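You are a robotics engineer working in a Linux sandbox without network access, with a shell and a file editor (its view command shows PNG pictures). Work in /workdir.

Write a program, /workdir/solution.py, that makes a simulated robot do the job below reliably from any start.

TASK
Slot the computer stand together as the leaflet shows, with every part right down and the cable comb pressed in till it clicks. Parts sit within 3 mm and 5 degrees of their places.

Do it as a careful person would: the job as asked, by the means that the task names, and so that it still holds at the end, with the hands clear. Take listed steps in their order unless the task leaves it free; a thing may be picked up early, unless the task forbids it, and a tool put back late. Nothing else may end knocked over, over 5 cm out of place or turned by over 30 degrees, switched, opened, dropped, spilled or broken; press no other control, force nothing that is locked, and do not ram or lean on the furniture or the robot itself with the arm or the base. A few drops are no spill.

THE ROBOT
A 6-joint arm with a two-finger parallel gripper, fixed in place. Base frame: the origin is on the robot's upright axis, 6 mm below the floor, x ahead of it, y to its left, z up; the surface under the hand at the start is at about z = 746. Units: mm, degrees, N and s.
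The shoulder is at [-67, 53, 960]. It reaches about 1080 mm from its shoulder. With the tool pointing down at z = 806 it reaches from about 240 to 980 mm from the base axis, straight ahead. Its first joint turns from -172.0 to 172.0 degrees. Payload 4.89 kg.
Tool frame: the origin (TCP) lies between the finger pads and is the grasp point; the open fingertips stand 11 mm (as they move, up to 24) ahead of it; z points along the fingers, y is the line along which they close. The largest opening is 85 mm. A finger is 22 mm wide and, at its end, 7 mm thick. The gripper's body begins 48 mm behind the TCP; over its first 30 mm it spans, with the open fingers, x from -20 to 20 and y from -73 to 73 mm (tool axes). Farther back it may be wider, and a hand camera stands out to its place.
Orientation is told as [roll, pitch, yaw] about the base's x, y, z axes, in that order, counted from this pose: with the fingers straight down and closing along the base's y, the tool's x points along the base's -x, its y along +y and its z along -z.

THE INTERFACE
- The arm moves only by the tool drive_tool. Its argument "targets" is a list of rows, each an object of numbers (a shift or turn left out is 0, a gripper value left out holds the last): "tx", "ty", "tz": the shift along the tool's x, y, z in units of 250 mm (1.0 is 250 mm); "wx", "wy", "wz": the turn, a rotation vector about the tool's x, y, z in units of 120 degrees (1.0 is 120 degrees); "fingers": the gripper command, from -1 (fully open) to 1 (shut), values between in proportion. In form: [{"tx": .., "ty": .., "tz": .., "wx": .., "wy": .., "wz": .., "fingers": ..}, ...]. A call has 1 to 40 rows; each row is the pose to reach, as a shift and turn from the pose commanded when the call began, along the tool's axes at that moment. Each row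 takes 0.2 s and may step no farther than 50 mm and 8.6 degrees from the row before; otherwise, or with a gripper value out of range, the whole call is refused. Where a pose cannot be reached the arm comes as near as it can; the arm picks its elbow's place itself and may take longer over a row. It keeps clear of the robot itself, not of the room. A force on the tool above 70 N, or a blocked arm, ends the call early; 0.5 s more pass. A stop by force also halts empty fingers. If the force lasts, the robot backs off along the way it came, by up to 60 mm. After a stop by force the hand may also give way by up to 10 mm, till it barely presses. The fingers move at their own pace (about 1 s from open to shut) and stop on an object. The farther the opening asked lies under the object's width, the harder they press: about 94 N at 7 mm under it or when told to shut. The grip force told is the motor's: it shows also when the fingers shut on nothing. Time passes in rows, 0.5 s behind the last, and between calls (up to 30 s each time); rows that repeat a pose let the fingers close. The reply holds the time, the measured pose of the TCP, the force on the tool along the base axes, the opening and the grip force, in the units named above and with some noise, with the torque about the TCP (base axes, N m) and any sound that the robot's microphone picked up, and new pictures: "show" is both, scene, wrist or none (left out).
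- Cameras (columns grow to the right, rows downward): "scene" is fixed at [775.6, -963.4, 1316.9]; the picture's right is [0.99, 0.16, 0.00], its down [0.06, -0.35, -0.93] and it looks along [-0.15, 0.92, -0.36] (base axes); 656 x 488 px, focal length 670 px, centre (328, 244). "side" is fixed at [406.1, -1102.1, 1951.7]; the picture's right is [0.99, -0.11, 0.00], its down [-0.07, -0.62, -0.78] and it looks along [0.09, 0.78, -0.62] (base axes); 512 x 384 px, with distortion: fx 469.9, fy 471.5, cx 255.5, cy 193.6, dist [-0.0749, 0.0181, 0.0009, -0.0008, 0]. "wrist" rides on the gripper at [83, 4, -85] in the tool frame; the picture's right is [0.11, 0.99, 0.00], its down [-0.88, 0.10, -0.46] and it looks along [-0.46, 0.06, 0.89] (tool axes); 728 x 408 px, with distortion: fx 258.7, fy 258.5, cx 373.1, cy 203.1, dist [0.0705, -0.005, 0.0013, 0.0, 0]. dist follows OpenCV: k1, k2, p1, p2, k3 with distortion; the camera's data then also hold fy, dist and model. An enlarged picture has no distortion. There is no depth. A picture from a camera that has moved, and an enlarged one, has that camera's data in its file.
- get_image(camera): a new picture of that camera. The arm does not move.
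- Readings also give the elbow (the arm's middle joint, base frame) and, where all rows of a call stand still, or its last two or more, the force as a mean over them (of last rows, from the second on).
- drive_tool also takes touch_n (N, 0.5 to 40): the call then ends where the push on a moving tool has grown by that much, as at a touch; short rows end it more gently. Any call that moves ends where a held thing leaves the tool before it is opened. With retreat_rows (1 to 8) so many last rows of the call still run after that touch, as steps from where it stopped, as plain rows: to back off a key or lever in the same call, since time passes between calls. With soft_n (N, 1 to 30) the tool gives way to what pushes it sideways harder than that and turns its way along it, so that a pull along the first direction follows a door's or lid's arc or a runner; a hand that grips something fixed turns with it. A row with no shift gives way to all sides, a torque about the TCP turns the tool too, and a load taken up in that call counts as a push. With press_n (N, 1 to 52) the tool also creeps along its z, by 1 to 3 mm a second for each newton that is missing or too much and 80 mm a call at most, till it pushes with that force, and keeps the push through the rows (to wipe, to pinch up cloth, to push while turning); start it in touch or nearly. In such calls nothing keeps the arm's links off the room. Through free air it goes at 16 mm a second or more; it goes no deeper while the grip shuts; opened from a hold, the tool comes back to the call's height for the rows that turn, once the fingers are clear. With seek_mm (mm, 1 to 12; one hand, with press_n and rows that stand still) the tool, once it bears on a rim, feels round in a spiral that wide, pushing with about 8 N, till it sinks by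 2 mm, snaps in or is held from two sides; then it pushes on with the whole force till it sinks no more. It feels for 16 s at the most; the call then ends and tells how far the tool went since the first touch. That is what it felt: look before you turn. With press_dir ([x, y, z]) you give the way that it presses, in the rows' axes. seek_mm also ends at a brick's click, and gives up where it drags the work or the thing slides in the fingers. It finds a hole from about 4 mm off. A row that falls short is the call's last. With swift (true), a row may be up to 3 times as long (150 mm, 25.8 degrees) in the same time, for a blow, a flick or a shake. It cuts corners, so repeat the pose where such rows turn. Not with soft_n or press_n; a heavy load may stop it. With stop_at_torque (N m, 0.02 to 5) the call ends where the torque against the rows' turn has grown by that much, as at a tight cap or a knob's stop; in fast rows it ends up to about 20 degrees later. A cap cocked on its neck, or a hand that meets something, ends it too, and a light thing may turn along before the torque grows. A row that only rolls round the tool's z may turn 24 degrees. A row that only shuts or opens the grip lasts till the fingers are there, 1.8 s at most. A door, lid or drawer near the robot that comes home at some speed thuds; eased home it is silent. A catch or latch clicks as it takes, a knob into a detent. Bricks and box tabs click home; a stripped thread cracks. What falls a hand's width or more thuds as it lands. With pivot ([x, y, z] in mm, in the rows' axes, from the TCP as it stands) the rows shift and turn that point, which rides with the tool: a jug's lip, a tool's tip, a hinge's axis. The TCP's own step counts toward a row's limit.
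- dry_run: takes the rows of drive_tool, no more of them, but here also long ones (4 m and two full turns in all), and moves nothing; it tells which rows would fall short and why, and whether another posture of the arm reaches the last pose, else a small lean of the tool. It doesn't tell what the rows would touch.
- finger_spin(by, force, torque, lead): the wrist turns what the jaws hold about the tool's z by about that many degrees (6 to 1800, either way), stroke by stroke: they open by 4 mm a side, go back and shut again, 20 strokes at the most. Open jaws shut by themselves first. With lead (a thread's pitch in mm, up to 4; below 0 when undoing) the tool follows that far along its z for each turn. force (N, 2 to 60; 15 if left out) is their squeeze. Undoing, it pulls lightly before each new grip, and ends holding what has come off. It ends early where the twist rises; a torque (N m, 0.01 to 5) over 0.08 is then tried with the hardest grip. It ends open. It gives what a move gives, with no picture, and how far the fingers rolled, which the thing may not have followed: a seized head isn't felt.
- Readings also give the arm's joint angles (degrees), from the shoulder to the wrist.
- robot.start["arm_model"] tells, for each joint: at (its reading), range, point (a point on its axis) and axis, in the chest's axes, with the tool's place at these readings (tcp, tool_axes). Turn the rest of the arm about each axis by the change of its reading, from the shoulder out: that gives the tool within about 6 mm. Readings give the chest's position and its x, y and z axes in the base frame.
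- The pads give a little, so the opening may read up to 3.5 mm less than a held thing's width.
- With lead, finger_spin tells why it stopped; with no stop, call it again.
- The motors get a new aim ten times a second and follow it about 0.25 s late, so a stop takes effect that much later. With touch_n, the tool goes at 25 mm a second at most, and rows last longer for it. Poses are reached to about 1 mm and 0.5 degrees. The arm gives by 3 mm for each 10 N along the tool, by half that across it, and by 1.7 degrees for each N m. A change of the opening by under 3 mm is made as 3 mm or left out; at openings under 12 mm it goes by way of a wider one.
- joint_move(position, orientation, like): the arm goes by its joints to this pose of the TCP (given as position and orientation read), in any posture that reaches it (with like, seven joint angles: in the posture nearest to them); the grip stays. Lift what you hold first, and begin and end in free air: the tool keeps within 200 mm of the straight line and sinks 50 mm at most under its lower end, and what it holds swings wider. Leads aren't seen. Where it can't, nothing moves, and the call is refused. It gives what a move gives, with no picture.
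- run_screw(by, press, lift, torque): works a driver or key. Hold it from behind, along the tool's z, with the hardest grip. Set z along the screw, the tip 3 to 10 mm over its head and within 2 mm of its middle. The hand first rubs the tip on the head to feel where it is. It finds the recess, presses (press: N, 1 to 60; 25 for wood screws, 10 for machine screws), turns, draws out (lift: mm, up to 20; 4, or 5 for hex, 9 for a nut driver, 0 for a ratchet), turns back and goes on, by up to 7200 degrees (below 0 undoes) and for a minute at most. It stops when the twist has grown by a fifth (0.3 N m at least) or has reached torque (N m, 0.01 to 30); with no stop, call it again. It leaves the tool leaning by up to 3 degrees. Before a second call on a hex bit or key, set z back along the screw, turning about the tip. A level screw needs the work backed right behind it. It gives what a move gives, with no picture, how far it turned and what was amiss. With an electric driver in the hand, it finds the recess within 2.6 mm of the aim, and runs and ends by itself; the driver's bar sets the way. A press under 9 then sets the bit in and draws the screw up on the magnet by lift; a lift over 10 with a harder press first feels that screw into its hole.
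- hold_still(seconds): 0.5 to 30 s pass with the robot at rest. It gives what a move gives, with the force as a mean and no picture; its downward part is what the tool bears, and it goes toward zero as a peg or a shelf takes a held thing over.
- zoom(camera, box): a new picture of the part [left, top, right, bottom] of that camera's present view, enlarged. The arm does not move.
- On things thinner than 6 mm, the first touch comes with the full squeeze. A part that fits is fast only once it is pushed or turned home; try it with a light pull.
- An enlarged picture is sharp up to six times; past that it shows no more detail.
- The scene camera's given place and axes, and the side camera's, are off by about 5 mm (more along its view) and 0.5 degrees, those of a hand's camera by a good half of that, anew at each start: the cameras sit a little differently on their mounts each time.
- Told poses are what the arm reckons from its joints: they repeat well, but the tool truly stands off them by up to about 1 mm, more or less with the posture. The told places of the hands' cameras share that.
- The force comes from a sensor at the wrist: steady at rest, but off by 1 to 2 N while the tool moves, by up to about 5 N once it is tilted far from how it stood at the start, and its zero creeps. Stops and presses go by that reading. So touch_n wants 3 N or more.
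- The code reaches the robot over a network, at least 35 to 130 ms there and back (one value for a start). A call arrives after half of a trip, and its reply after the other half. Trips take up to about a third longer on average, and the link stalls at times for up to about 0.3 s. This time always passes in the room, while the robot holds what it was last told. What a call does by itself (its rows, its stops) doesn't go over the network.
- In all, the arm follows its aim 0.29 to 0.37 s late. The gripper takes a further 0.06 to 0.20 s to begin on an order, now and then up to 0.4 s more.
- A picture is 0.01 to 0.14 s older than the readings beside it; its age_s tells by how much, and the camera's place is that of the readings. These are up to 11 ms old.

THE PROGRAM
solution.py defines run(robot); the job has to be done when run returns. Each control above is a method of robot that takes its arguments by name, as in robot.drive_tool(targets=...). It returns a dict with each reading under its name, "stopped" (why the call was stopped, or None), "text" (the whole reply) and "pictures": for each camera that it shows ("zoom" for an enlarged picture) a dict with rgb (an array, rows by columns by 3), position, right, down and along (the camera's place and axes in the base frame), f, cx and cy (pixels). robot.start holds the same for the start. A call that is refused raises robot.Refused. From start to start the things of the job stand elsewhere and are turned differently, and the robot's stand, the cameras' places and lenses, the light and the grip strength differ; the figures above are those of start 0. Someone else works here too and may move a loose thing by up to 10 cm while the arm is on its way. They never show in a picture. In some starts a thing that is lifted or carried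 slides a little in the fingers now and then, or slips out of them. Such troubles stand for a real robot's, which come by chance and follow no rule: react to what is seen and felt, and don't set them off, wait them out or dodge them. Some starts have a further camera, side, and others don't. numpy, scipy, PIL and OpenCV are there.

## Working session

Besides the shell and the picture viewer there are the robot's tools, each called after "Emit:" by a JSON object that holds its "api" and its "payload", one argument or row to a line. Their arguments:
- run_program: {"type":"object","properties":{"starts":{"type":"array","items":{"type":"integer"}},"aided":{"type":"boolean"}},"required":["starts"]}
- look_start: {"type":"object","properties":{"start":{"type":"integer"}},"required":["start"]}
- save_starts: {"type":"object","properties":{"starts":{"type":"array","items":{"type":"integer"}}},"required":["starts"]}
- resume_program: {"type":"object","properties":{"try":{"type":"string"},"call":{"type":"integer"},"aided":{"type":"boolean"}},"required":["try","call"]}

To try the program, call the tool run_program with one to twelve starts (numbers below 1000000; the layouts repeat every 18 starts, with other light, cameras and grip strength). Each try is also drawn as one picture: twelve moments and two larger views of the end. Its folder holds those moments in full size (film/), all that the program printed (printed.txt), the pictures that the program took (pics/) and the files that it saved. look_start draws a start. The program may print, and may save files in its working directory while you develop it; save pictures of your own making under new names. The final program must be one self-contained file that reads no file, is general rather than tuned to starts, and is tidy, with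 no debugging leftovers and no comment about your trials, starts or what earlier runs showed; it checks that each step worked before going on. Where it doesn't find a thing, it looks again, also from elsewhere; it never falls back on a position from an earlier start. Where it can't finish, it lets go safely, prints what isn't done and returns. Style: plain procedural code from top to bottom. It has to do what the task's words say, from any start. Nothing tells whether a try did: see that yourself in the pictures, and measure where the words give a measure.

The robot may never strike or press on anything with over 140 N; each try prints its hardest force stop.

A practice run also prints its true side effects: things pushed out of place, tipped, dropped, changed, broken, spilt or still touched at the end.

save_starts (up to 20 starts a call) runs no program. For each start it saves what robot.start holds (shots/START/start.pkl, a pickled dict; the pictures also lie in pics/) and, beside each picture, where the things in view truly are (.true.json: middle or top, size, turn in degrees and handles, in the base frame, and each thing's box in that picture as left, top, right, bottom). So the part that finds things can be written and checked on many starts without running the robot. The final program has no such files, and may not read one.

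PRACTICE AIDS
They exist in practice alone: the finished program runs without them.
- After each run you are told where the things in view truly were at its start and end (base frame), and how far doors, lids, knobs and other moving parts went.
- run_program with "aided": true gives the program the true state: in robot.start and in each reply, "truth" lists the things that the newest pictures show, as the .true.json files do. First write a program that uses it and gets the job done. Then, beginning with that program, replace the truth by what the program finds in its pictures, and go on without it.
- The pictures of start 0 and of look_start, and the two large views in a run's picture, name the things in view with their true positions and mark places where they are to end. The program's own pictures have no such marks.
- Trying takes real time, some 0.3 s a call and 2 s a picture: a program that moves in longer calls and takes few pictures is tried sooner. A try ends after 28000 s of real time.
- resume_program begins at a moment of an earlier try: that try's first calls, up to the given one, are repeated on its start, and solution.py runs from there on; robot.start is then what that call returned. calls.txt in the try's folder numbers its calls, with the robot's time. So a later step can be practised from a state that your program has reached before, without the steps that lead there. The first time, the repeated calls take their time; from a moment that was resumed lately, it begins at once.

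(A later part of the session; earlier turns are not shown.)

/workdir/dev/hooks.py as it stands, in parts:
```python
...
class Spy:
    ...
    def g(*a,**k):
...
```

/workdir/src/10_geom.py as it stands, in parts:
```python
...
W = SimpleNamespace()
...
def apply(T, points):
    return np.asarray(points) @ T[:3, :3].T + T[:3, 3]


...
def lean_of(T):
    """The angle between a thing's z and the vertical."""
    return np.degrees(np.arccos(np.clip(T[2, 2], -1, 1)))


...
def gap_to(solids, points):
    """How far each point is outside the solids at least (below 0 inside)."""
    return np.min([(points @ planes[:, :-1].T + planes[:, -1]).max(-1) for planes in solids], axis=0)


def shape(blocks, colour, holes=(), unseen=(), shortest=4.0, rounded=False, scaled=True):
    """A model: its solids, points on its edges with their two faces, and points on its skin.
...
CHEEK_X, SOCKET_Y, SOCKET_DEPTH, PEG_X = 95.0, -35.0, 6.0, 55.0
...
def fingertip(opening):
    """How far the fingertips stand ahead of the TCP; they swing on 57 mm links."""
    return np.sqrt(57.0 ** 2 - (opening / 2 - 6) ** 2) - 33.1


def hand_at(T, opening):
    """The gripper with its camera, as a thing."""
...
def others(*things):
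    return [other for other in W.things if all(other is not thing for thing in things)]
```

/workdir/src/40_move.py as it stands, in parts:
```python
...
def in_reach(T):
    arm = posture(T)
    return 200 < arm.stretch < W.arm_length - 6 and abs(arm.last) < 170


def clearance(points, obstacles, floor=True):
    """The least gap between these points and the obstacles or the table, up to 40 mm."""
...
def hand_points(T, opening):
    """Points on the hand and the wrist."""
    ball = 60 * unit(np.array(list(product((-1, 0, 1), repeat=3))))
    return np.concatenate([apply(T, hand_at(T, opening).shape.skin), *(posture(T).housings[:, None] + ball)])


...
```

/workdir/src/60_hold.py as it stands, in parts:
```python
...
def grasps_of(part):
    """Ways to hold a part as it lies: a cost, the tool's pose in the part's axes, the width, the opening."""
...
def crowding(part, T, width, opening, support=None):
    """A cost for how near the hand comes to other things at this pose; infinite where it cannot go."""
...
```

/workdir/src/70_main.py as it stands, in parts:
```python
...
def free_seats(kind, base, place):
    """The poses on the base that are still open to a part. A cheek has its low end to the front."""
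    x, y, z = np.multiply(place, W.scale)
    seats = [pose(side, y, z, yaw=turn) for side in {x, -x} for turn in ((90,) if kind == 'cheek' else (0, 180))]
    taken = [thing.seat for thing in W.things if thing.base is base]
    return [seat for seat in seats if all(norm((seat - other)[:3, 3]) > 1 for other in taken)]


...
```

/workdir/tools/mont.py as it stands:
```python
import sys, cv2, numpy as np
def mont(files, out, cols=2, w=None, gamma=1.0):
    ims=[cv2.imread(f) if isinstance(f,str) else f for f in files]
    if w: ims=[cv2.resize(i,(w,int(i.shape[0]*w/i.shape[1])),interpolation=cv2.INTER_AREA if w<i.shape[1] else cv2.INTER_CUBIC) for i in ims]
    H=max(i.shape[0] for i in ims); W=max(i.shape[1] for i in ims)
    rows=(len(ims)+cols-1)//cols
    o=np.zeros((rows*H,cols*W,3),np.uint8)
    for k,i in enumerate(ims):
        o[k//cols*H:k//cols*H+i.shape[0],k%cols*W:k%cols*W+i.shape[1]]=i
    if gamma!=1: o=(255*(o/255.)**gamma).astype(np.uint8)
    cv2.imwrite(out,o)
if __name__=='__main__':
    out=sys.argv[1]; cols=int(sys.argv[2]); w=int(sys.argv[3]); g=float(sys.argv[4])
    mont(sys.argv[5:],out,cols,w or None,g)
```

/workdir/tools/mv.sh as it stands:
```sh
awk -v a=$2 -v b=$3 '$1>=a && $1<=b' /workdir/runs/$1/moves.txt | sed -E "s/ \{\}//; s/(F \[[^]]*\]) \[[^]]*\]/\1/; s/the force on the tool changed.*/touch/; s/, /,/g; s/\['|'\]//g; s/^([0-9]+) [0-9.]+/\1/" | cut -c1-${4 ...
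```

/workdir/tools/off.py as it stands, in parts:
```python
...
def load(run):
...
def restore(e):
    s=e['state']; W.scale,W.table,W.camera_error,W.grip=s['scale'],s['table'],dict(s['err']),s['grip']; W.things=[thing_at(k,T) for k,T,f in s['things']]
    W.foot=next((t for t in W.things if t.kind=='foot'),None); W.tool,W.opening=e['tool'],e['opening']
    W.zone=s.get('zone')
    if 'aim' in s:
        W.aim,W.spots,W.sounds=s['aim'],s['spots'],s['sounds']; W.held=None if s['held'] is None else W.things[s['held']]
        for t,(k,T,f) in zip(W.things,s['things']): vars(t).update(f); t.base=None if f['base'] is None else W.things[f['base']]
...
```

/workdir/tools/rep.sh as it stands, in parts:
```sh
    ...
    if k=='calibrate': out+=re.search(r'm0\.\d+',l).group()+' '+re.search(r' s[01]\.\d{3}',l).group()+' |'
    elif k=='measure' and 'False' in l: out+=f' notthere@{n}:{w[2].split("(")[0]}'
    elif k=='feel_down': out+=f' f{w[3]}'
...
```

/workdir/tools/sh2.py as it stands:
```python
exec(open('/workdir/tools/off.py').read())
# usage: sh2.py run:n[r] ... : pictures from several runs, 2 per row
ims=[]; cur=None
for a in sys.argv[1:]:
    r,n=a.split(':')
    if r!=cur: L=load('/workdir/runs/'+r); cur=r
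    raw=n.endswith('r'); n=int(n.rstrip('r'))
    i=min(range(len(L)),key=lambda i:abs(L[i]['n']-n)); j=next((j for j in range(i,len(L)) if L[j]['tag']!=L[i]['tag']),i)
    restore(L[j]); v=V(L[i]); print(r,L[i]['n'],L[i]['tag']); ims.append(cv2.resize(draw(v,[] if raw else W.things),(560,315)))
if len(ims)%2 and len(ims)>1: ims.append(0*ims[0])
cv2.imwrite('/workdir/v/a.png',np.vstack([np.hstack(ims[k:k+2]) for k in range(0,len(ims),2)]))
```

Emit:
{"api": "run_program", "payload": {
  "starts": [3,4,7,10,16,20],
  "aided": true
}}

```text
start 3: the program ran to its end; ended at 624 s after 398 calls; force stops 0; side effects: none; picture: runs/023_start3/film.png
truly, at the start (base frame, mm): stand foot middle [546.0, 414.0, 742.0], turned -48.0 degrees; side cheek middle [228.0, 664.0, 797.0], turned -43.0 degrees; side cheek middle [264.0, 631.0, 797.0], turned -43.0 degrees; slotted rail middle [703.0, 215.0, 754.0], turned -145.0 degrees; plain rail middle [652.0, 244.0, 754.0], turned -146.0 degrees; slotted rail middle [744.0, 145.0, 754.0], turned -142.0 degrees; front stop middle [455.0, 752.0, 753.0], turned -5.0 degrees; front stop middle [344.0, 556.0, 759.0], turned 137.0 degrees; rest pad middle [325.0, 345.0, 745.0], turned 159.0 degrees; rest pad middle [301.0, 597.0, 750.0], turned 137.0 degrees; cable comb middle [360.0, 459.0, 744.0], turned 38.0 degrees; rail board middle [700.0, 205.0, 738.0], turned -47.0 degrees
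truly, at the end (base frame, mm): stand foot middle [546.0, 414.0, 742.0], turned -48.0 degrees; side cheek middle [228.0, 664.0, 797.0], turned -43.0 degrees; side cheek middle [521.0, 469.0, 755.0], turned -54.0 degrees; slotted rail middle [703.0, 215.0, 754.0], turned -145.0 degrees; plain rail middle [652.0, 244.0, 754.0], turned -146.0 degrees; slotted rail middle [744.0, 145.0, 754.0], turned -142.0 degrees; front stop middle [455.0, 752.0, 753.0], turned -5.0 degrees; front stop middle [347.0, 553.0, 763.0], turned 137.0 degrees; rest pad middle [325.0, 345.0, 745.0], turned 159.0 degrees; rest pad middle [301.0, 597.0, 750.0], turned 140.0 degrees; cable comb middle [520.0, 391.0, 754.0], turned -48.0 degrees; computer stand leaflet middle [724.0, 629.0, 866.0], turned -49.0 degrees; cheek rack middle [290.0, 607.0, 742.0], turned -43.0 degrees
Stopped at the first cheek: dropped.
Not done: first cheek, second cheek, middle rail, front rail, rear rail, first stop, second stop, first pad, second pad

start 4: the program ran to its end; ended at 1080 s after 610 calls; force stops 0; side effects: rs rail0 on the floor; picture: runs/023_start4/film.png
truly, at the start (base frame, mm): stand foot middle [638.0, 378.0, 755.0], turned -72.0 degrees; side cheek middle [351.0, 603.0, 807.0], turned -46.0 degrees; side cheek middle [385.0, 569.0, 807.0], turned -46.0 degrees; slotted rail middle [815.0, 136.0, 766.0], turned -120.0 degrees; plain rail middle [777.0, 160.0, 766.0], turned 66.0 degrees; slotted rail middle [854.0, 95.0, 766.0], turned 54.0 degrees; front stop middle [476.0, 313.0, 766.0], turned -17.0 degrees; front stop middle [458.0, 494.0, 771.0], turned 134.0 degrees; rest pad middle [627.0, 658.0, 757.0], turned 123.0 degrees; rest pad middle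 [418.0, 535.0, 763.0], turned 134.0 degrees; cable comb middle [703.0, 454.0, 772.0], turned 1.0 degrees; cheek rack middle [408.0, 545.0, 754.0], turned -46.0 degrees
truly, at the end (base frame, mm): stand foot middle [637.0, 379.0, 755.0], turned -72.0 degrees; side cheek middle [609.0, 465.0, 808.0], turned -72.0 degrees; side cheek middle [666.0, 293.0, 808.0], turned -72.0 degrees; slotted rail middle [231.0, 67.0, 58.0], turned -25.0 degrees; plain rail middle [637.0, 380.0, 827.0], turned -72.0 degrees; slotted rail middle [576.0, 360.0, 805.0], turned 108.0 degrees; front stop middle [476.0, 313.0, 766.0], turned -17.0 degrees; front stop middle [458.0, 494.0, 771.0], turned 134.0 degrees; rest pad middle [627.0, 658.0, 757.0], turned 123.0 degrees; rest pad middle [418.0, 535.0, 763.0], turned 134.0 degrees; cable comb middle [606.0, 369.0, 766.0], turned 108.0 degrees; cheek rack middle [408.0, 545.0, 754.0], turned -46.0 degrees
truly, parts that move: door lever turns from 0 (shut) to 40 (open) degrees: -0 at the start, -0 to -0 on the way, -0 at the end
Stopped at the rear rail: it was not found.
Not done: rear rail, first stop, second stop, first pad, second pad

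start 7: the program ran to its end; ended at 592 s after 306 calls; force stops 0; side effects: rs rail1 was dropped, not set down; picture: runs/023_start7/film.png
truly, at the start (base frame, mm): stand foot middle [642.0, 401.0, 751.0], turned -61.0 degrees; side cheek middle [443.0, 722.0, 810.0], turned -64.0 degrees; side cheek middle [466.0, 674.0, 810.0], turned -64.0 degrees; slotted rail middle [824.0, 163.0, 763.0], turned 31.0 degrees; plain rail middle [835.0, 123.0, 763.0], turned -152.0 degrees; slotted rail middle [789.0, 202.0, 763.0], turned -147.0 degrees; front stop middle [368.0, 782.0, 763.0], turned 36.0 degrees; front stop middle [518.0, 568.0, 770.0], turned 116.0 degrees; rest pad middle [282.0, 726.0, 754.0], turned -79.0 degrees; rest pad middle [490.0, 626.0, 760.0], turned 116.0 degrees; cable comb middle [606.0, 603.0, 770.0], turned -152.0 degrees
truly, at the end (base frame, mm): stand foot middle [642.0, 402.0, 751.0], turned -61.0 degrees; side cheek middle [693.0, 313.0, 811.0], turned -61.0 degrees; side cheek middle [593.0, 490.0, 811.0], turned -61.0 degrees; slotted rail middle [823.0, 164.0, 763.0], turned 32.0 degrees; plain rail middle [828.0, 137.0, 763.0], turned -147.0 degrees; slotted rail middle [789.0, 202.0, 763.0], turned -147.0 degrees; front stop middle [368.0, 782.0, 763.0], turned 36.0 degrees; front stop middle [518.0, 568.0, 770.0], turned 116.0 degrees; rest pad middle [282.0, 726.0, 754.0], turned -79.0 degrees; rest pad middle [490.0, 626.0, 760.0], turned 116.0 degrees; cable comb middle [610.0, 383.0, 764.0], turned 119.0 degrees; rail board middle [812.0, 165.0, 746.0], turned -59.0 degrees
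Stopped at the middle rail: there is no way to take hold of it.
Not done: middle rail, front rail, rear rail, first stop, second stop, first pad, second pad

start 10: the program ran to its end; ended at 1169 s after 684 calls; force stops 4, the hardest at 145 N; side effects: none; picture: runs/023_start10/film.png
truly, at the start (base frame, mm): stand foot middle [435.0, 515.0, 751.0], turned -49.0 degrees; side cheek middle [174.0, 786.0, 809.0], turned -47.0 degrees; side cheek middle [210.0, 747.0, 809.0], turned -47.0 degrees; slotted rail middle [694.0, 289.0, 763.0], turned 30.0 degrees; plain rail middle [658.0, 316.0, 763.0], turned 27.0 degrees; slotted rail middle [591.0, 376.0, 763.0], turned -144.0 degrees; front stop middle [131.0, 573.0, 763.0], turned -136.0 degrees; front stop middle [289.0, 661.0, 769.0], turned 133.0 degrees; rest pad middle [87.0, 617.0, 753.0], turned 96.0 degrees; rest pad middle [246.0, 708.0, 760.0], turned 133.0 degrees; cable comb middle [327.0, 561.0, 770.0], turned -52.0 degrees; rail board middle [648.0, 318.0, 746.0], turned -57.0 degrees; computer stand leaflet middle [582.0, 745.0, 874.0], turned -43.0 degrees
truly, at the end (base frame, mm): stand foot middle [434.0, 514.0, 751.0], turned -49.0 degrees; side cheek middle [503.0, 437.0, 810.0], turned -49.0 degrees; side cheek middle [368.0, 590.0, 810.0], turned -49.0 degrees; slotted rail middle [694.0, 289.0, 763.0], turned 30.0 degrees; plain rail middle [437.0, 512.0, 835.0], turned 131.0 degrees; slotted rail middle [163.0, 683.0, 769.0], turned -51.0 degrees; front stop middle [131.0, 573.0, 763.0], turned -136.0 degrees; front stop middle [288.0, 662.0, 769.0], turned 132.0 degrees; rest pad middle [87.0, 617.0, 753.0], turned 96.0 degrees; rest pad middle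 [245.0, 709.0, 760.0], turned 132.0 degrees; cable comb middle [407.0, 490.0, 763.0], turned -48.0 degrees; cheek rack middle [234.0, 721.0, 750.0], turned -48.0 degrees
Stopped at the front rail: the arm was stopped on its way.
Not done: front rail, rear rail, first stop, second stop, first pad, second pad

start 16: the program ran to its end; ended at 656 s after 412 calls; force stops 0; side effects: none; picture: runs/023_start16/film.png
truly, at the start (base frame, mm): stand foot middle [598.0, 379.0, 740.0], turned -53.0 degrees; side cheek middle [374.0, 692.0, 796.0], turned -75.0 degrees; side cheek middle [386.0, 642.0, 796.0], turned -75.0 degrees; slotted rail middle [725.0, 116.0, 751.0], turned -125.0 degrees; plain rail middle [772.0, 98.0, 751.0], turned -122.0 degrees; slotted rail middle [656.0, 145.0, 751.0], turned -139.0 degrees; front stop middle [329.0, 783.0, 751.0], turned 111.0 degrees; front stop middle [414.0, 535.0, 757.0], turned 105.0 degrees; rest pad middle [401.0, 399.0, 742.0], turned -120.0 degrees; rest pad middle [399.0, 593.0, 748.0], turned 105.0 degrees; cable comb middle [473.0, 608.0, 757.0], turned 130.0 degrees; cheek rack middle [395.0, 608.0, 739.0], turned -75.0 degrees; door lever middle [-205.0, 749.0, 1012.0], turned to -0.0 degrees (shut 0.0, open 40.0)
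truly, at the end (base frame, mm): stand foot middle [599.0, 379.0, 740.0], turned -54.0 degrees; side cheek middle [374.0, 691.0, 796.0], turned -76.0 degrees; side cheek middle [587.0, 448.0, 753.0], turned -84.0 degrees; slotted rail middle [725.0, 116.0, 751.0], turned -125.0 degrees; plain rail middle [772.0, 98.0, 751.0], turned -122.0 degrees; slotted rail middle [656.0, 145.0, 751.0], turned -139.0 degrees; front stop middle [329.0, 783.0, 751.0], turned 111.0 degrees; front stop middle [414.0, 535.0, 757.0], turned 104.0 degrees; rest pad middle [401.0, 399.0, 742.0], turned -120.0 degrees; rest pad middle [399.0, 593.0, 748.0], turned 104.0 degrees; cable comb middle [571.0, 358.0, 751.0], turned -54.0 degrees; cheek rack middle [395.0, 608.0, 739.0], turned -76.0 degrees; computer stand leaflet middle [833.0, 510.0, 864.0], turned -59.0 degrees
truly, parts that move: door lever turns from 0 (shut) to 40 (open) degrees: -0 at the start, -0 to -0 on the way, -0 at the end
Stopped at the first cheek: it slipped out of the fingers.
Not done: first cheek, second cheek, middle rail, front rail, rear rail, first stop, second stop, first pad, second pad

start 20: the program ran to its end; ended at 841 s after 481 calls; force stops 0; side effects: none; picture: runs/023_start20/film.png
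truly, at the start (base frame, mm): stand foot middle [592.0, 427.0, 753.0], turned 138.0 degrees; side cheek middle [277.0, 668.0, 805.0], turned -43.0 degrees; side cheek middle [311.0, 636.0, 805.0], turned -43.0 degrees; slotted rail middle [790.0, 156.0, 764.0], turned -134.0 degrees; plain rail middle [686.0, 247.0, 764.0], turned 46.0 degrees; slotted rail middle [725.0, 206.0, 764.0], turned -143.0 degrees; front stop middle [418.0, 330.0, 764.0], turned 106.0 degrees; front stop middle [387.0, 566.0, 770.0], turned 137.0 degrees; rest pad middle [141.0, 647.0, 756.0], turned -146.0 degrees; rest pad middle [346.0, 604.0, 761.0], turned 137.0 degrees; cable comb middle [403.0, 419.0, 755.0], turned 98.0 degrees; cheek rack middle [335.0, 613.0, 753.0], turned -43.0 degrees
truly, at the end (base frame, mm): stand foot middle [591.0, 426.0, 753.0], turned 138.0 degrees; side cheek middle [525.0, 486.0, 806.0], turned 138.0 degrees; side cheek middle [658.0, 366.0, 806.0], turned 138.0 degrees; slotted rail middle [790.0, 156.0, 764.0], turned -133.0 degrees; plain rail middle [561.0, 283.0, 760.0], turned -25.0 degrees; slotted rail middle [725.0, 206.0, 764.0], turned -143.0 degrees; front stop middle [418.0, 330.0, 764.0], turned 106.0 degrees; front stop middle [387.0, 566.0, 770.0], turned 137.0 degrees; rest pad middle [141.0, 647.0, 756.0], turned -146.0 degrees; rest pad middle [346.0, 604.0, 761.0], turned 137.0 degrees; cable comb middle [613.0, 450.0, 764.0], turned -42.0 degrees; rail board middle [732.0, 213.0, 749.0], turned -41.0 degrees
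Stopped at the middle rail: it was not found.
Not done: middle rail, front rail, rear rail, first stop, second stop, first pad, second pad
```

```bash
cd /workdir; sh tools/rep.sh 023 | sed 's/ INJECTED [a-z]*; !![0-9]* [a-z_]* dropped/ INJ/g; s/TURN_UP/TU/g; s/notthere/nt/g' | cut -c1-900
```

```text
== 023_start10
m0.90  s1.062 | cc@75| !!91 INJ; f6.9 p5.0 off@151[-0.2,-0.2,6.6,0.1,0.8,-0.2] p-1.0 STRAIGHTEN@168 fc@176| !!192 INJ; TU@239 f8.3 f10.0 f8.0 p-0.4 sc@284| f-1.0 p-2.0 mr@324| !!345 INJ; !!391 set_down the arm was stopped on its way; !!397 second_views the arm was stopped on its way; TU@455 !!477 set_down the arm was stopped on its way; TU@523 !!545 set_down the arm was stopped on its way; TU@591 !!601 pick it has moved;(rep) !!637 set_down the arm was stopped on its way; TU@683 !!683 install GiveUp the arm was stopped on its way; real 1163 robot 879 cpu 208 pics 276 clock 1168
== 023_start16
m0.87  s1.012 | f1.0 P!-1.6 p-1.0 PRESS_ON@90 off@96[0.1,0.3,-1.3,-0.0,-0.0,-0.1] cc@96| !!112 INJ; TU@157 TU@181 !!196 set_down it slipped out of the fingers; TU@243 TU@267 TU@291 TU@315 TU@339 TU@363 TU@387 TU@411 !!411 install GiveUp it slipped out of the fingers; real 606 robot 455 cpu 92 pics 153 clock 655
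== 023_start20
m0.89  s0.935 | cc@76| !!92 INJ; f7.0 f6.1 p0.6 fc@153| !!172 INJ; f4.9 p-0.5 sc@229| !!248 INJ; TU@297 !!480 fetch GiveUp it was not found; real 824 robot 538 cpu 208 pics 238 clock 841
== 023_start3
m0.88  s0.992 | !!58 INJ; off@103[-0.2,0.3,-1.3,-0.0,-0.0,0.0] cc@103| !!117 INJ; TU@167 TU@190 TU@213 TU@236 TU@259 TU@282 TU@305 TU@328 TU@351 TU@374 TU@397 !!397 install GiveUp dropped; real 572 robot 426 cpu 96 pics 140 clock 624
== 023_start4
m0.91  s0.949 | off@75[0.2,-0.3,-1.4,0.0,0.0,-0.6] cc@75| !!89 INJ; fc@147| sc@183| !!201 measure_seat it slipped out of the fingers; mr@269| !!287 INJ; nt@317:rail nt@323:rail nt@328:rail nt@332:rail nt@377:rail nt@382:rail nt@386:rail nt@390:rail nt@418:rail nt@427:rail nt@433:rail nt@437:rail off@479[-1.6,0.3,0.3,0.0,0.2,0.1] p0.1 STRAIGHTEN@494 fr@502| nt@547:rail nt@553:rail nt@560:rail nt@565:rail nt@593:rail nt@599:rail nt@603:rail nt@609:rail !!609 fetch GiveUp it was not found; real 1138 robot 851 cpu 211 pics 282 clock 1080
== 023_start7
m0.88  s1.071 | cc@75| fc@112| sc@151| !!170 INJ; !!212 turn_up there is no way to take hold of it;(rep) !!305 install GiveUp there is no way to take hold of it; real 655 robot 369 cpu 219 pics 142 clock 592
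```

```bash
cd /workdir && F='grep -v fit_foot'; awk '$1>=117 && $1<=215' runs/023_start3/dbg.txt | grep -v "still_there\|turn_up\|likeliest" | cut -c1-150; echo; awk '$1>=284 && $1<=317' runs/023_start4/dbg.txt | cut -c1-300; sh tools/mv.sh 023_start4 284 289 120; echo;  awk '$1>=248 && $1<=345' runs/023_start20/dbg.txt | cut -c1-150
```

```text
117       lose cheek(337,582,858 l0 s0.00 m0.81 h0.00 e0.76 true-12+13-93)
117 !! INJECTED cheek
117       !! measure_seat Setback dropped
138       measure cheek(228,665,795 l0 s0.00 m0.82 h0.00 e0.71 true-0-1+2) -> True
144       measure cheek(324,595,758 l98 s0.00 m0.73 h0.00 e0.59 true+1+0+7) -> True
150     measure cheek(324,595,758 l98 s0.00 m0.66 h0.00 e0.45 true+1+0+7) -> True
150   plan cheek(324,595,758 l98 s0.00 m0.66 h0.00 e0.45 true+1+0+7)
150     plan cheek(324,595,758 l98 s0.00 m0.66 h0.00 e0.45 true+1+0+7) -> grasp at <-34,11,32.7> w65 o81 goal lean 0
160       measure_grip cheek(518,472,800 l90 s0.00 m0.57 h0.00 e0.46 true+1-1-5) [-32.9   6.1  33.5]
167     set_down <525,518,757.7>
173     measure cheek(518,470,754 l90 s0.00 m0.84 h0.00 e0.73 true-0+1+1) -> True
173   plan cheek(518,470,754 l90 s0.00 m0.84 h0.00 e0.73 true-0+1+1)
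173     plan cheek(518,470,754 l90 s0.00 m0.84 h0.00 e0.73 true-0+1+1) -> grasp at <-34,14,32.7> w65 o81 goal lean 0
183       measure_grip cheek(517,472,788 l90 s0.00 m0.82 h0.00 e0.81 true+0-0+0) [-34.7  14.3  32.9]
190     set_down <528,518,757.7>
196     measure cheek(516,472,754 l90 s0.00 m0.85 h0.00 e0.78 true+1-0+1) -> True
196   plan cheek(516,472,754 l90 s0.00 m0.85 h0.00 e0.78 true+1-0+1)
196     plan cheek(516,472,754 l90 s0.00 m0.85 h0.00 e0.78 true+1-0+1) -> grasp at <-34,14,32.7> w65 o81 goal lean 0
206       measure_grip cheek(519,470,787 l90 s0.00 m0.83 h0.00 e0.81 true+0+1+1) [-34.5  14.7  33. ]
213     set_down <524,517,757.7>

284     still_there rail(815,135,766 l1 s0.00 m0.92 h0.81 e0.90 true-0+1+0) -> True
287       lose rail(645,298,902 l0 s0.00 m0.92 h0.81 e0.90 true-8+80-75)
287 !! INJECTED rail
287       !! measure_seat Setback dropped
306       likeliest rail -> [] 10s
312       likeliest rail -> [rail(847,420,859 l138 s0.40 m0.34 h0.00 e0.61 true-210-42-32) rail(802,142,820 l42 s0.40 m0.48 h0.00 e0.48 true+52-47-54) rail(785,488,856 l93 s0.43 m0.54 h0.00 e0.33 true-148-110-29) rail(415,266,763 l11 s0.42 m0.43 h0.20 e0.34 true+222+112+64)] 5s
317       measure rail(847,420,859 l138 s0.40 m0.34 h0.00 e0.61 true-210-42-32) -> False
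285 pick 5 [793.2,98.2,803.7] [-0.6,0.3,60.0] F [0.4,0.3,-0.6] w 19.2 28.7 j7 -62.7 []
286 measure_seat 8 [676.6,223.9,923.2] [-0.1,0.1,87.4] F [0.1,0.0,0.1] w 19.2 28.3 j7 -79.1 []
287 measure_seat 1 [647.6,255.4,923.3] [-0.1,0.2,94.2] F [0.1,0.1,0.7] w 33.6 0.1 j7 -82.7 []
288 let_go 1 [647.7,255.3,923.3] [-0.1,0.2,94.2] F [0.1,0.2,0.5] w 33.6 0.1 j7 -82.7 heard: thud
289 let_go 2 [647.6,255.2,938.4] [-0.1,0.2,94.2] F [0.0,0.8,0.3] w 33.6 0.0 j7 -82.7 []

248       lose rail(633,365,899 l0 s0.00 m0.94 h0.02 e0.90 true+74+110-134)
248 !! INJECTED rail
248       !! measure_seat Setback dropped
265       likeliest rail -> [rail(707,476,763 l75 s0.44 m0.78 h0.05 e0.64 true+0-1+2) rail(682,490,765 l75 s0.34 m0.65 h0.10 e0.30 true+25-15+0)] 10s
271       measure rail(707,475,765 l74 s0.00 m0.86 h0.12 e0.96 true+0-0+0) -> True
277     measure rail(707,475,765 l74 s0.00 m0.85 h0.15 e0.92 true+0-0-0) -> True
277   plan rail(707,475,765 l74 s0.00 m0.85 h0.15 e0.92 true+0-0-0)
277     plan rail(707,475,765 l74 s0.00 m0.85 h0.15 e0.92 true+0-0-0) -> grasp at <-42,18,-11.2> w22 o38 goal lean 0 13s
280       still_there rail(706,475,765 l74 s0.00 m0.75 h0.75 e0.80 true+1-0-0) -> True
286       still_there rail(706,475,765 l74 s0.00 m0.83 h0.00 e0.90 true+1-0-0) -> True
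290       measure_grip rail(560,282,788 l90 s0.00 m0.90 h0.00 e0.90 true+1+0+0) [-42.1  18.2 -11.5]
297     set_down <555,272,757.2>
297   turn_up rail(561,282,762 l90 s0.00 m0.90 h0.00 e0.90 true-0+1-2) 15s
303     measure rail(561,283,760 l90 s0.00 m0.78 h0.46 e0.73 true-0+0+0) -> True
307     measure rail(724,205,763 l0 s0.00 m0.85 h0.92 e0.87 true+1+1+1) -> True
312     measure rail(789,156,763 l0 s0.00 m0.93 h0.91 e0.81 true+1+0+1) -> True
332       likeliest rail -> [rail(724,205,763 l1 s0.64 m0.67 h0.70 e0.67 true+1+1+1) rail(560,281,759 l3 s0.64 m0.62 h0.22 e0.52 true+1+2+1) rail(788,
338       measure rail(724,205,763 l0 s0.00 m0.90 h0.92 e0.83 true+1+1+1) -> True
338       likeliest rail -> [rail(561,282,759 l87 s0.68 m0.73 h0.14 e0.64 true+0+1+1) rail(789,156,764 l1 s0.63 m0.62 h0.72 e0.71 true+1+0+0)] 11s
344       measure rail(560,283,760 l90 s0.00 m0.86 h0.44 e0.80 true+1+0+0) -> True
344       likeliest rail -> [rail(789,156,764 l1 s0.66 m0.62 h0.72 e0.71 true+1+0+0) rail(763,128,765 l85 s0.49 m0.38 h0.13 e0.17 true+27+28-1)] 11s
```

```bash
cd /workdir && awk '$1>=345 && $1<=480' runs/023_start10/dbg.txt | grep -v "still_there\|turn_up\|likeliest" | cut -c1-150; sh tools/mv.sh 023_start10 386 398 170; sh tools/mv.sh 023_start10 475 478 170; awk '$1>=91 && $1<=152' runs/023_start10/dbg.txt | grep -v "still_there\|turn_up\|likeliest\|fit_foot" | cut -c1-150;
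```

```text
345       lose rail(565,415,914 l0 s0.00 m0.91 h0.90 e0.85 true-5-65-153)
345 !! INJECTED rail
345       !! measure_seat Setback dropped
368       measure rail(559,349,762 l90 s0.00 m0.89 h0.61 e0.76 true+1+1-1) -> True
374     measure rail(559,349,762 l90 s0.00 m0.88 h0.64 e0.74 true+1+1-1) -> True
374   plan rail(559,349,762 l90 s0.00 m0.88 h0.64 e0.74 true+1+1-1)
374     plan rail(559,349,762 l90 s0.00 m0.88 h0.64 e0.74 true+1+1-1) -> grasp at <49,17,-12.7> w25 o41 goal lean 63
390       measure_grip rail(431,382,824 l28 s0.00 m0.81 h0.00 e0.89 true+0-1+1) [ 37.3  14.8 -13.1]
391       !! set_down Setback the arm was stopped on its way
392   lose rail(423,410,825 l28 s0.00 m0.81 h0.00 e0.89 true+6-4+9)
397         !! second_views Setback the arm was stopped on its way
426       measure rail(411,417,814 l76 s0.00 m0.70 h0.92 e0.81 true-1+1-0) -> True
432     measure rail(410,417,815 l76 s0.00 m0.70 h0.80 e0.80 true-0+1-1) -> True
432   plan rail(410,417,815 l76 s0.00 m0.70 h0.80 e0.80 true-0+1-1)
432     plan rail(410,417,815 l76 s0.00 m0.70 h0.80 e0.80 true-0+1-1) -> grasp at <-74,17,-12.7> w25 o41 goal lean 0 11s
448       measure_grip rail(764,432,785 l90 s0.00 m0.87 h0.00 e0.87 true-0+1-1) [-73.7  17.5 -13.1]
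455     set_down <760,420,755.6>
461     measure rail(765,433,762 l86 s0.00 m0.84 h0.91 e0.79 true-0+0-2) -> True
461   plan rail(765,433,762 l86 s0.00 m0.84 h0.91 e0.79 true-0+0-2)
461     plan rail(765,433,762 l86 s0.00 m0.84 h0.91 e0.79 true-0+0-2) -> grasp at <48,17,-12.7> w25 o41 goal lean 63 4s
476       measure_grip rail(433,382,824 l28 s0.00 m0.76 h0.00 e0.85 true-0-0+0) [ 38.6  14.4 -12.8]
477       !! set_down Setback the arm was stopped on its way
478   lose rail(422,411,840 l27 s0.00 m0.76 h0.00 e0.85 true+7-8+5)
386 set_down 20 [493.2,373.5,914.8] [32.4,-3.9,-49.5] F [0.8,-0.9,0.9] w 25.7 52.0 j7 74.9 []
387 set_down 20 [394.8,367.0,816.3] [62.9,-3.1,37.4] F [-3.3,-1.7,13.8] w 25.7 51.5 j7 -53.8 []
388 set_down 1 [394.7,366.5,816.3] [63.0,-3.1,37.5] F [-3.7,-3.1,14.0] w 25.7 52.0 j7 -54.0 []
391 set_down 16 [403.6,374.7,827.8] [66.6,13.1,75.5] F [-5.0,-4.3,6.5] w 27.5 52.1 j7 -64.0 stops so far: 1,the hardest at 81 N','stopped in row 16: the force on the tool
392 install 20 {'touch_n': 4} [403.6,374.6,828.2] [66.1,12.7,75.7] F [-5.0,-3.8,4.7] w 27.3 51.3 j7 -64.2 stops so far: 1,the hardest at 81 N',"stopped in row 2: touch
393 let_go 1 [401.2,374.6,832.2] [65.3,12.2,75.8] F [-6.8,-1.3,16.0] w 40.0 0.0 j7 -64.2 stops so far: 1,the hardest at 81 N
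394 let_go 2 [404.8,375.4,842.5] [67.4,13.8,75.7] F [-0.2,-2.0,0.5] w 41.6 0.0 j7 -63.9 stops so far: 1,the hardest at 81 N
395 let_go 3 [405.7,375.7,888.4] [67.4,13.8,75.7] F [-0.3,-1.6,0.3] w 41.6 0.1 j7 -63.9 stops so far: 1,the hardest at 81 N
396 second_views 20 [490.7,158.1,1012.0] [-0.2,1.4,18.0] F [-0.2,0.0,-0.1] w 85.3 0.0 j7 -14.5 stops so far: 1,the hardest at 81 N
397 second_views 1 [490.8,158.1,1012.0] [-0.2,1.4,18.0] F [-0.1,0.1,0.2] w 85.3 0.0 j7 -14.6 stops so far: 1,the hardest at 81 N
398 let_go 1 [490.8,158.1,1012.0] [-0.2,1.4,18.0] F [-0.2,-0.2,0.3] w 85.3 0.1 j7 -14.6 stops so far: 1,the hardest at 81 N
477 set_down 16 [400.4,374.4,841.6] [66.6,14.4,80.6] F [-3.9,-3.9,4.5] w 25.9 51.5 j7 -64.5 stops so far: 2,the hardest at 145 N','stopped in row 15: the force on the too
478 install 20 {'touch_n': 4} [402.0,374.9,843.3] [67.3,14.1,80.8] F [-1.4,-2.1,2.7] w 25.7 51.9 j7 -65.2 stops so far: 2,the hardest at 145 N',"stopped in row 3: touch
91       lose cheek(444,500,870 l0 s0.00 m0.84 h0.00 e0.69 true-74+79-106)
91 !! INJECTED cheek
91       !! measure_seat Setback dropped
114       measure cheek(371,578,764 l90 s0.00 m0.81 h0.00 e0.78 true-1+1-0) -> True
120     measure cheek(371,578,765 l90 s0.00 m0.88 h0.00 e0.87 true-1+1-1) -> True
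120   plan cheek(371,578,765 l90 s0.00 m0.88 h0.00 e0.87 true-1+1-1) -> grasp at <90,-11,119.1> w14 o30 goal lean 40
134       measure_grip cheek(368,589,847 l0 s0.00 m0.84 h0.00 e0.62 true-0+1-1) [ 90.6 -11.5 119.2]
136     feel_down -> 6.9
140     push <443,642,879.2> 15 -> True height 5.0
151   offset_of cheek(368,590,817 l1 s0.00 m0.84 h0.00 e0.62 true-0+1-0) -> [-0.2 -0.2  6.6  0.1  0.8 -0.2]
151     plan cheek(368,590,817 l0 s0.00 m0.84 h0.00 e0.62 true+0+1-0) -> grasp at <8,0,72.7> w10 o26 goal lean 0
```

```bash
cd /workdir && python3 tools/sh2.py 023_start10:384 023_start10:389r 023_start10:390r 023_start7:209; sh tools/mv.sh 023_start10 378 386 170;  sh tools/mv.sh 023_start10 471 474 170
```

```text
023_start10 384 install/turn_up/pick/still_there
023_start10 389 install/turn_up/set_down/measure_grip
023_start10 390 install/turn_up/set_down/measure_grip
023_start7 209 install/fetch/measure
379 close_on 3 [598.7,380.4,809.1] [-0.6,-4.7,-141.3] F [0.0,0.0,0.1] w 41.3 0.1 j7 165.1 []
380 close_on 8 {'touch_n': 5} [598.3,380.0,778.9] [-0.6,-4.7,-141.3] F [0.1,0.2,0.3] w 41.3 0.1 j7 165.1 []
381 close_on 1 [598.2,380.0,778.9] [-0.6,-4.7,-141.3] F [0.2,0.4,0.7] w 41.3 0.0 j7 165.1 []
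382 close_on 1 [598.2,380.0,778.9] [-0.6,-4.7,-141.4] F [0.5,0.2,0.9] w 25.7 51.4 j7 165.2 []
385 pick 5 [598.2,380.2,794.6] [-0.6,-5.0,-141.3] F [0.0,0.2,-1.1] w 25.7 51.2 j7 165.2 []
386 set_down 20 [493.2,373.5,914.8] [32.4,-3.9,-49.5] F [0.8,-0.9,0.9] w 25.7 52.0 j7 74.9 []
472 pick 5 [811.2,414.1,792.4] [3.7,-3.4,156.6] F [-0.2,0.0,-1.5] w 25.7 51.9 j7 -136.8 stops so far: 1,the hardest at 81 N
473 set_down 20 [528.0,382.3,927.4] [44.1,-0.7,78.0] F [-0.2,-1.4,-1.3] w 25.7 51.9 j7 -68.0 stops so far: 1,the hardest at 81 N
474 set_down 13 [395.7,367.3,816.0] [62.9,-0.7,41.9] F [-2.9,-0.8,11.6] w 25.7 51.4 j7 -55.9 stops so far: 1,the hardest at 81 N
```

View /workdir/v/a.png

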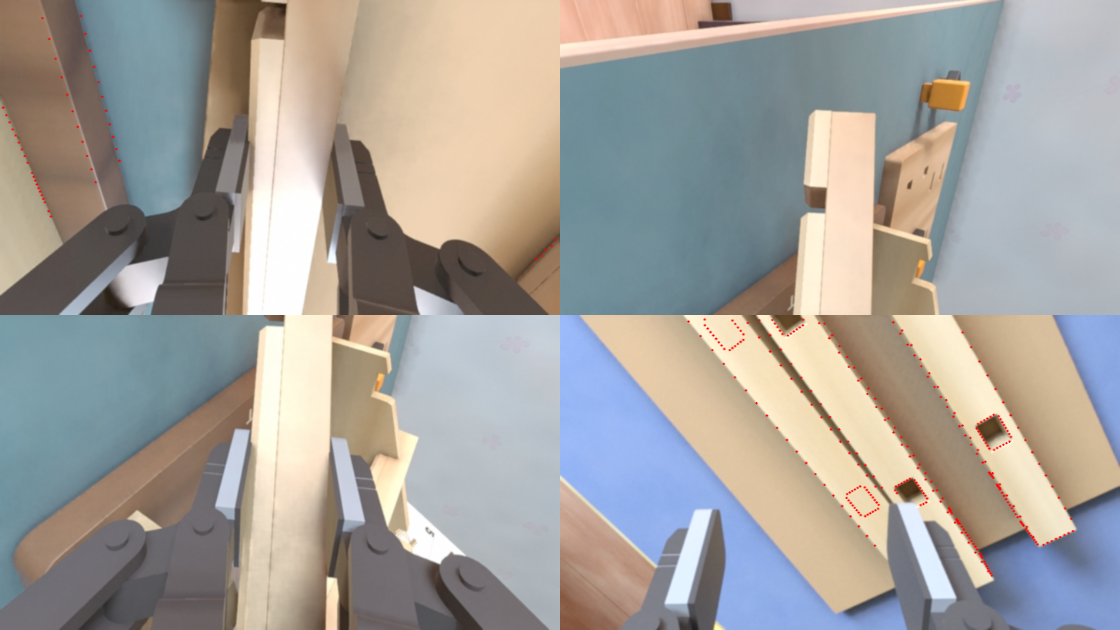

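```bash
cd /workdir
cat > /tmp/t.py <<'E'
exec(open('/workdir/tools/off.py').read())
from collections import Counter
for run,n in (('023_start3',196),('023_start16',273)):
    L=load('runs/'+run); i=next(i for i,e in enumerate(L) if e['n']>n); restore(L[i])
    part=[t for t in W.things if t.kind=='cheek' and lean_of(t.T)>45][0]; goals=[W.foot.T@s for s in free_seats('cheek',W.foot,(CHEEK_X,0,0))]
    C=Counter()
    for c,G,w,o in grasps_of(part):
        l2=180-lean_of(goals[0]@G); l1=180-lean_of(part.T@G)
        if l2<56:
            face = np.array(list(product(range(-10, 11, 2), [w / 2 - 1.5], fingertip(w) - np.arange(1, 30, 2))))
            areas = [4 * np.sum(gap_to(part.shape.solids, apply(G, face * [1, side, 1]) / W.scale) < 0) for side in (1, -1)]
            gap=gap_to(part.shape.solids, apply(G, hand_at(G,o).shape.skin) / W.scale).min()
            T=part.T@G; cl=min(clearance(hand_points(T,x),others(part)) for x in (o,w))
            if o<w+10 and 40<=l1<=56 and T[2,0]>0 and min(areas)>15 and cl>-3: print(round(l1),G[:3,3].round(0),areas,round(gap,1),round(cl,1),in_reach(T),[round(crowding(part,g@G,w,o,W.foot),1) for g in goals])
    print()
E
python3 /tmp/t.py
```

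```text
50 [ 85.  17. 116.] [np.int64(52), np.int64(24)] 3.8 -2.4 True [0.0, 0.0]
45 [ 85.  19. 114.] [np.int64(48), np.int64(24)] 3.8 -1.5 True [0.0, 0.0]

55 [ 86.  15. 119.] [np.int64(60), np.int64(20)] 4.1 -2.0 True [0.0, 0.0]
50 [ 86.  17. 118.] [np.int64(56), np.int64(24)] 4.1 -1.3 True [0.0, 0.0]
45 [ 86.  17. 114.] [np.int64(84), np.int64(48)] 3.3 -2.5 True [0.0, 0.0]
45 [ 86.  19. 116.] [np.int64(64), np.int64(24)] 4.1 -0.4 True [0.0, 0.0]
45 [ 86.  17. 118.] [np.int64(60), np.int64(24)] 4.1 -2.5 True [0.0, 0.0]
```

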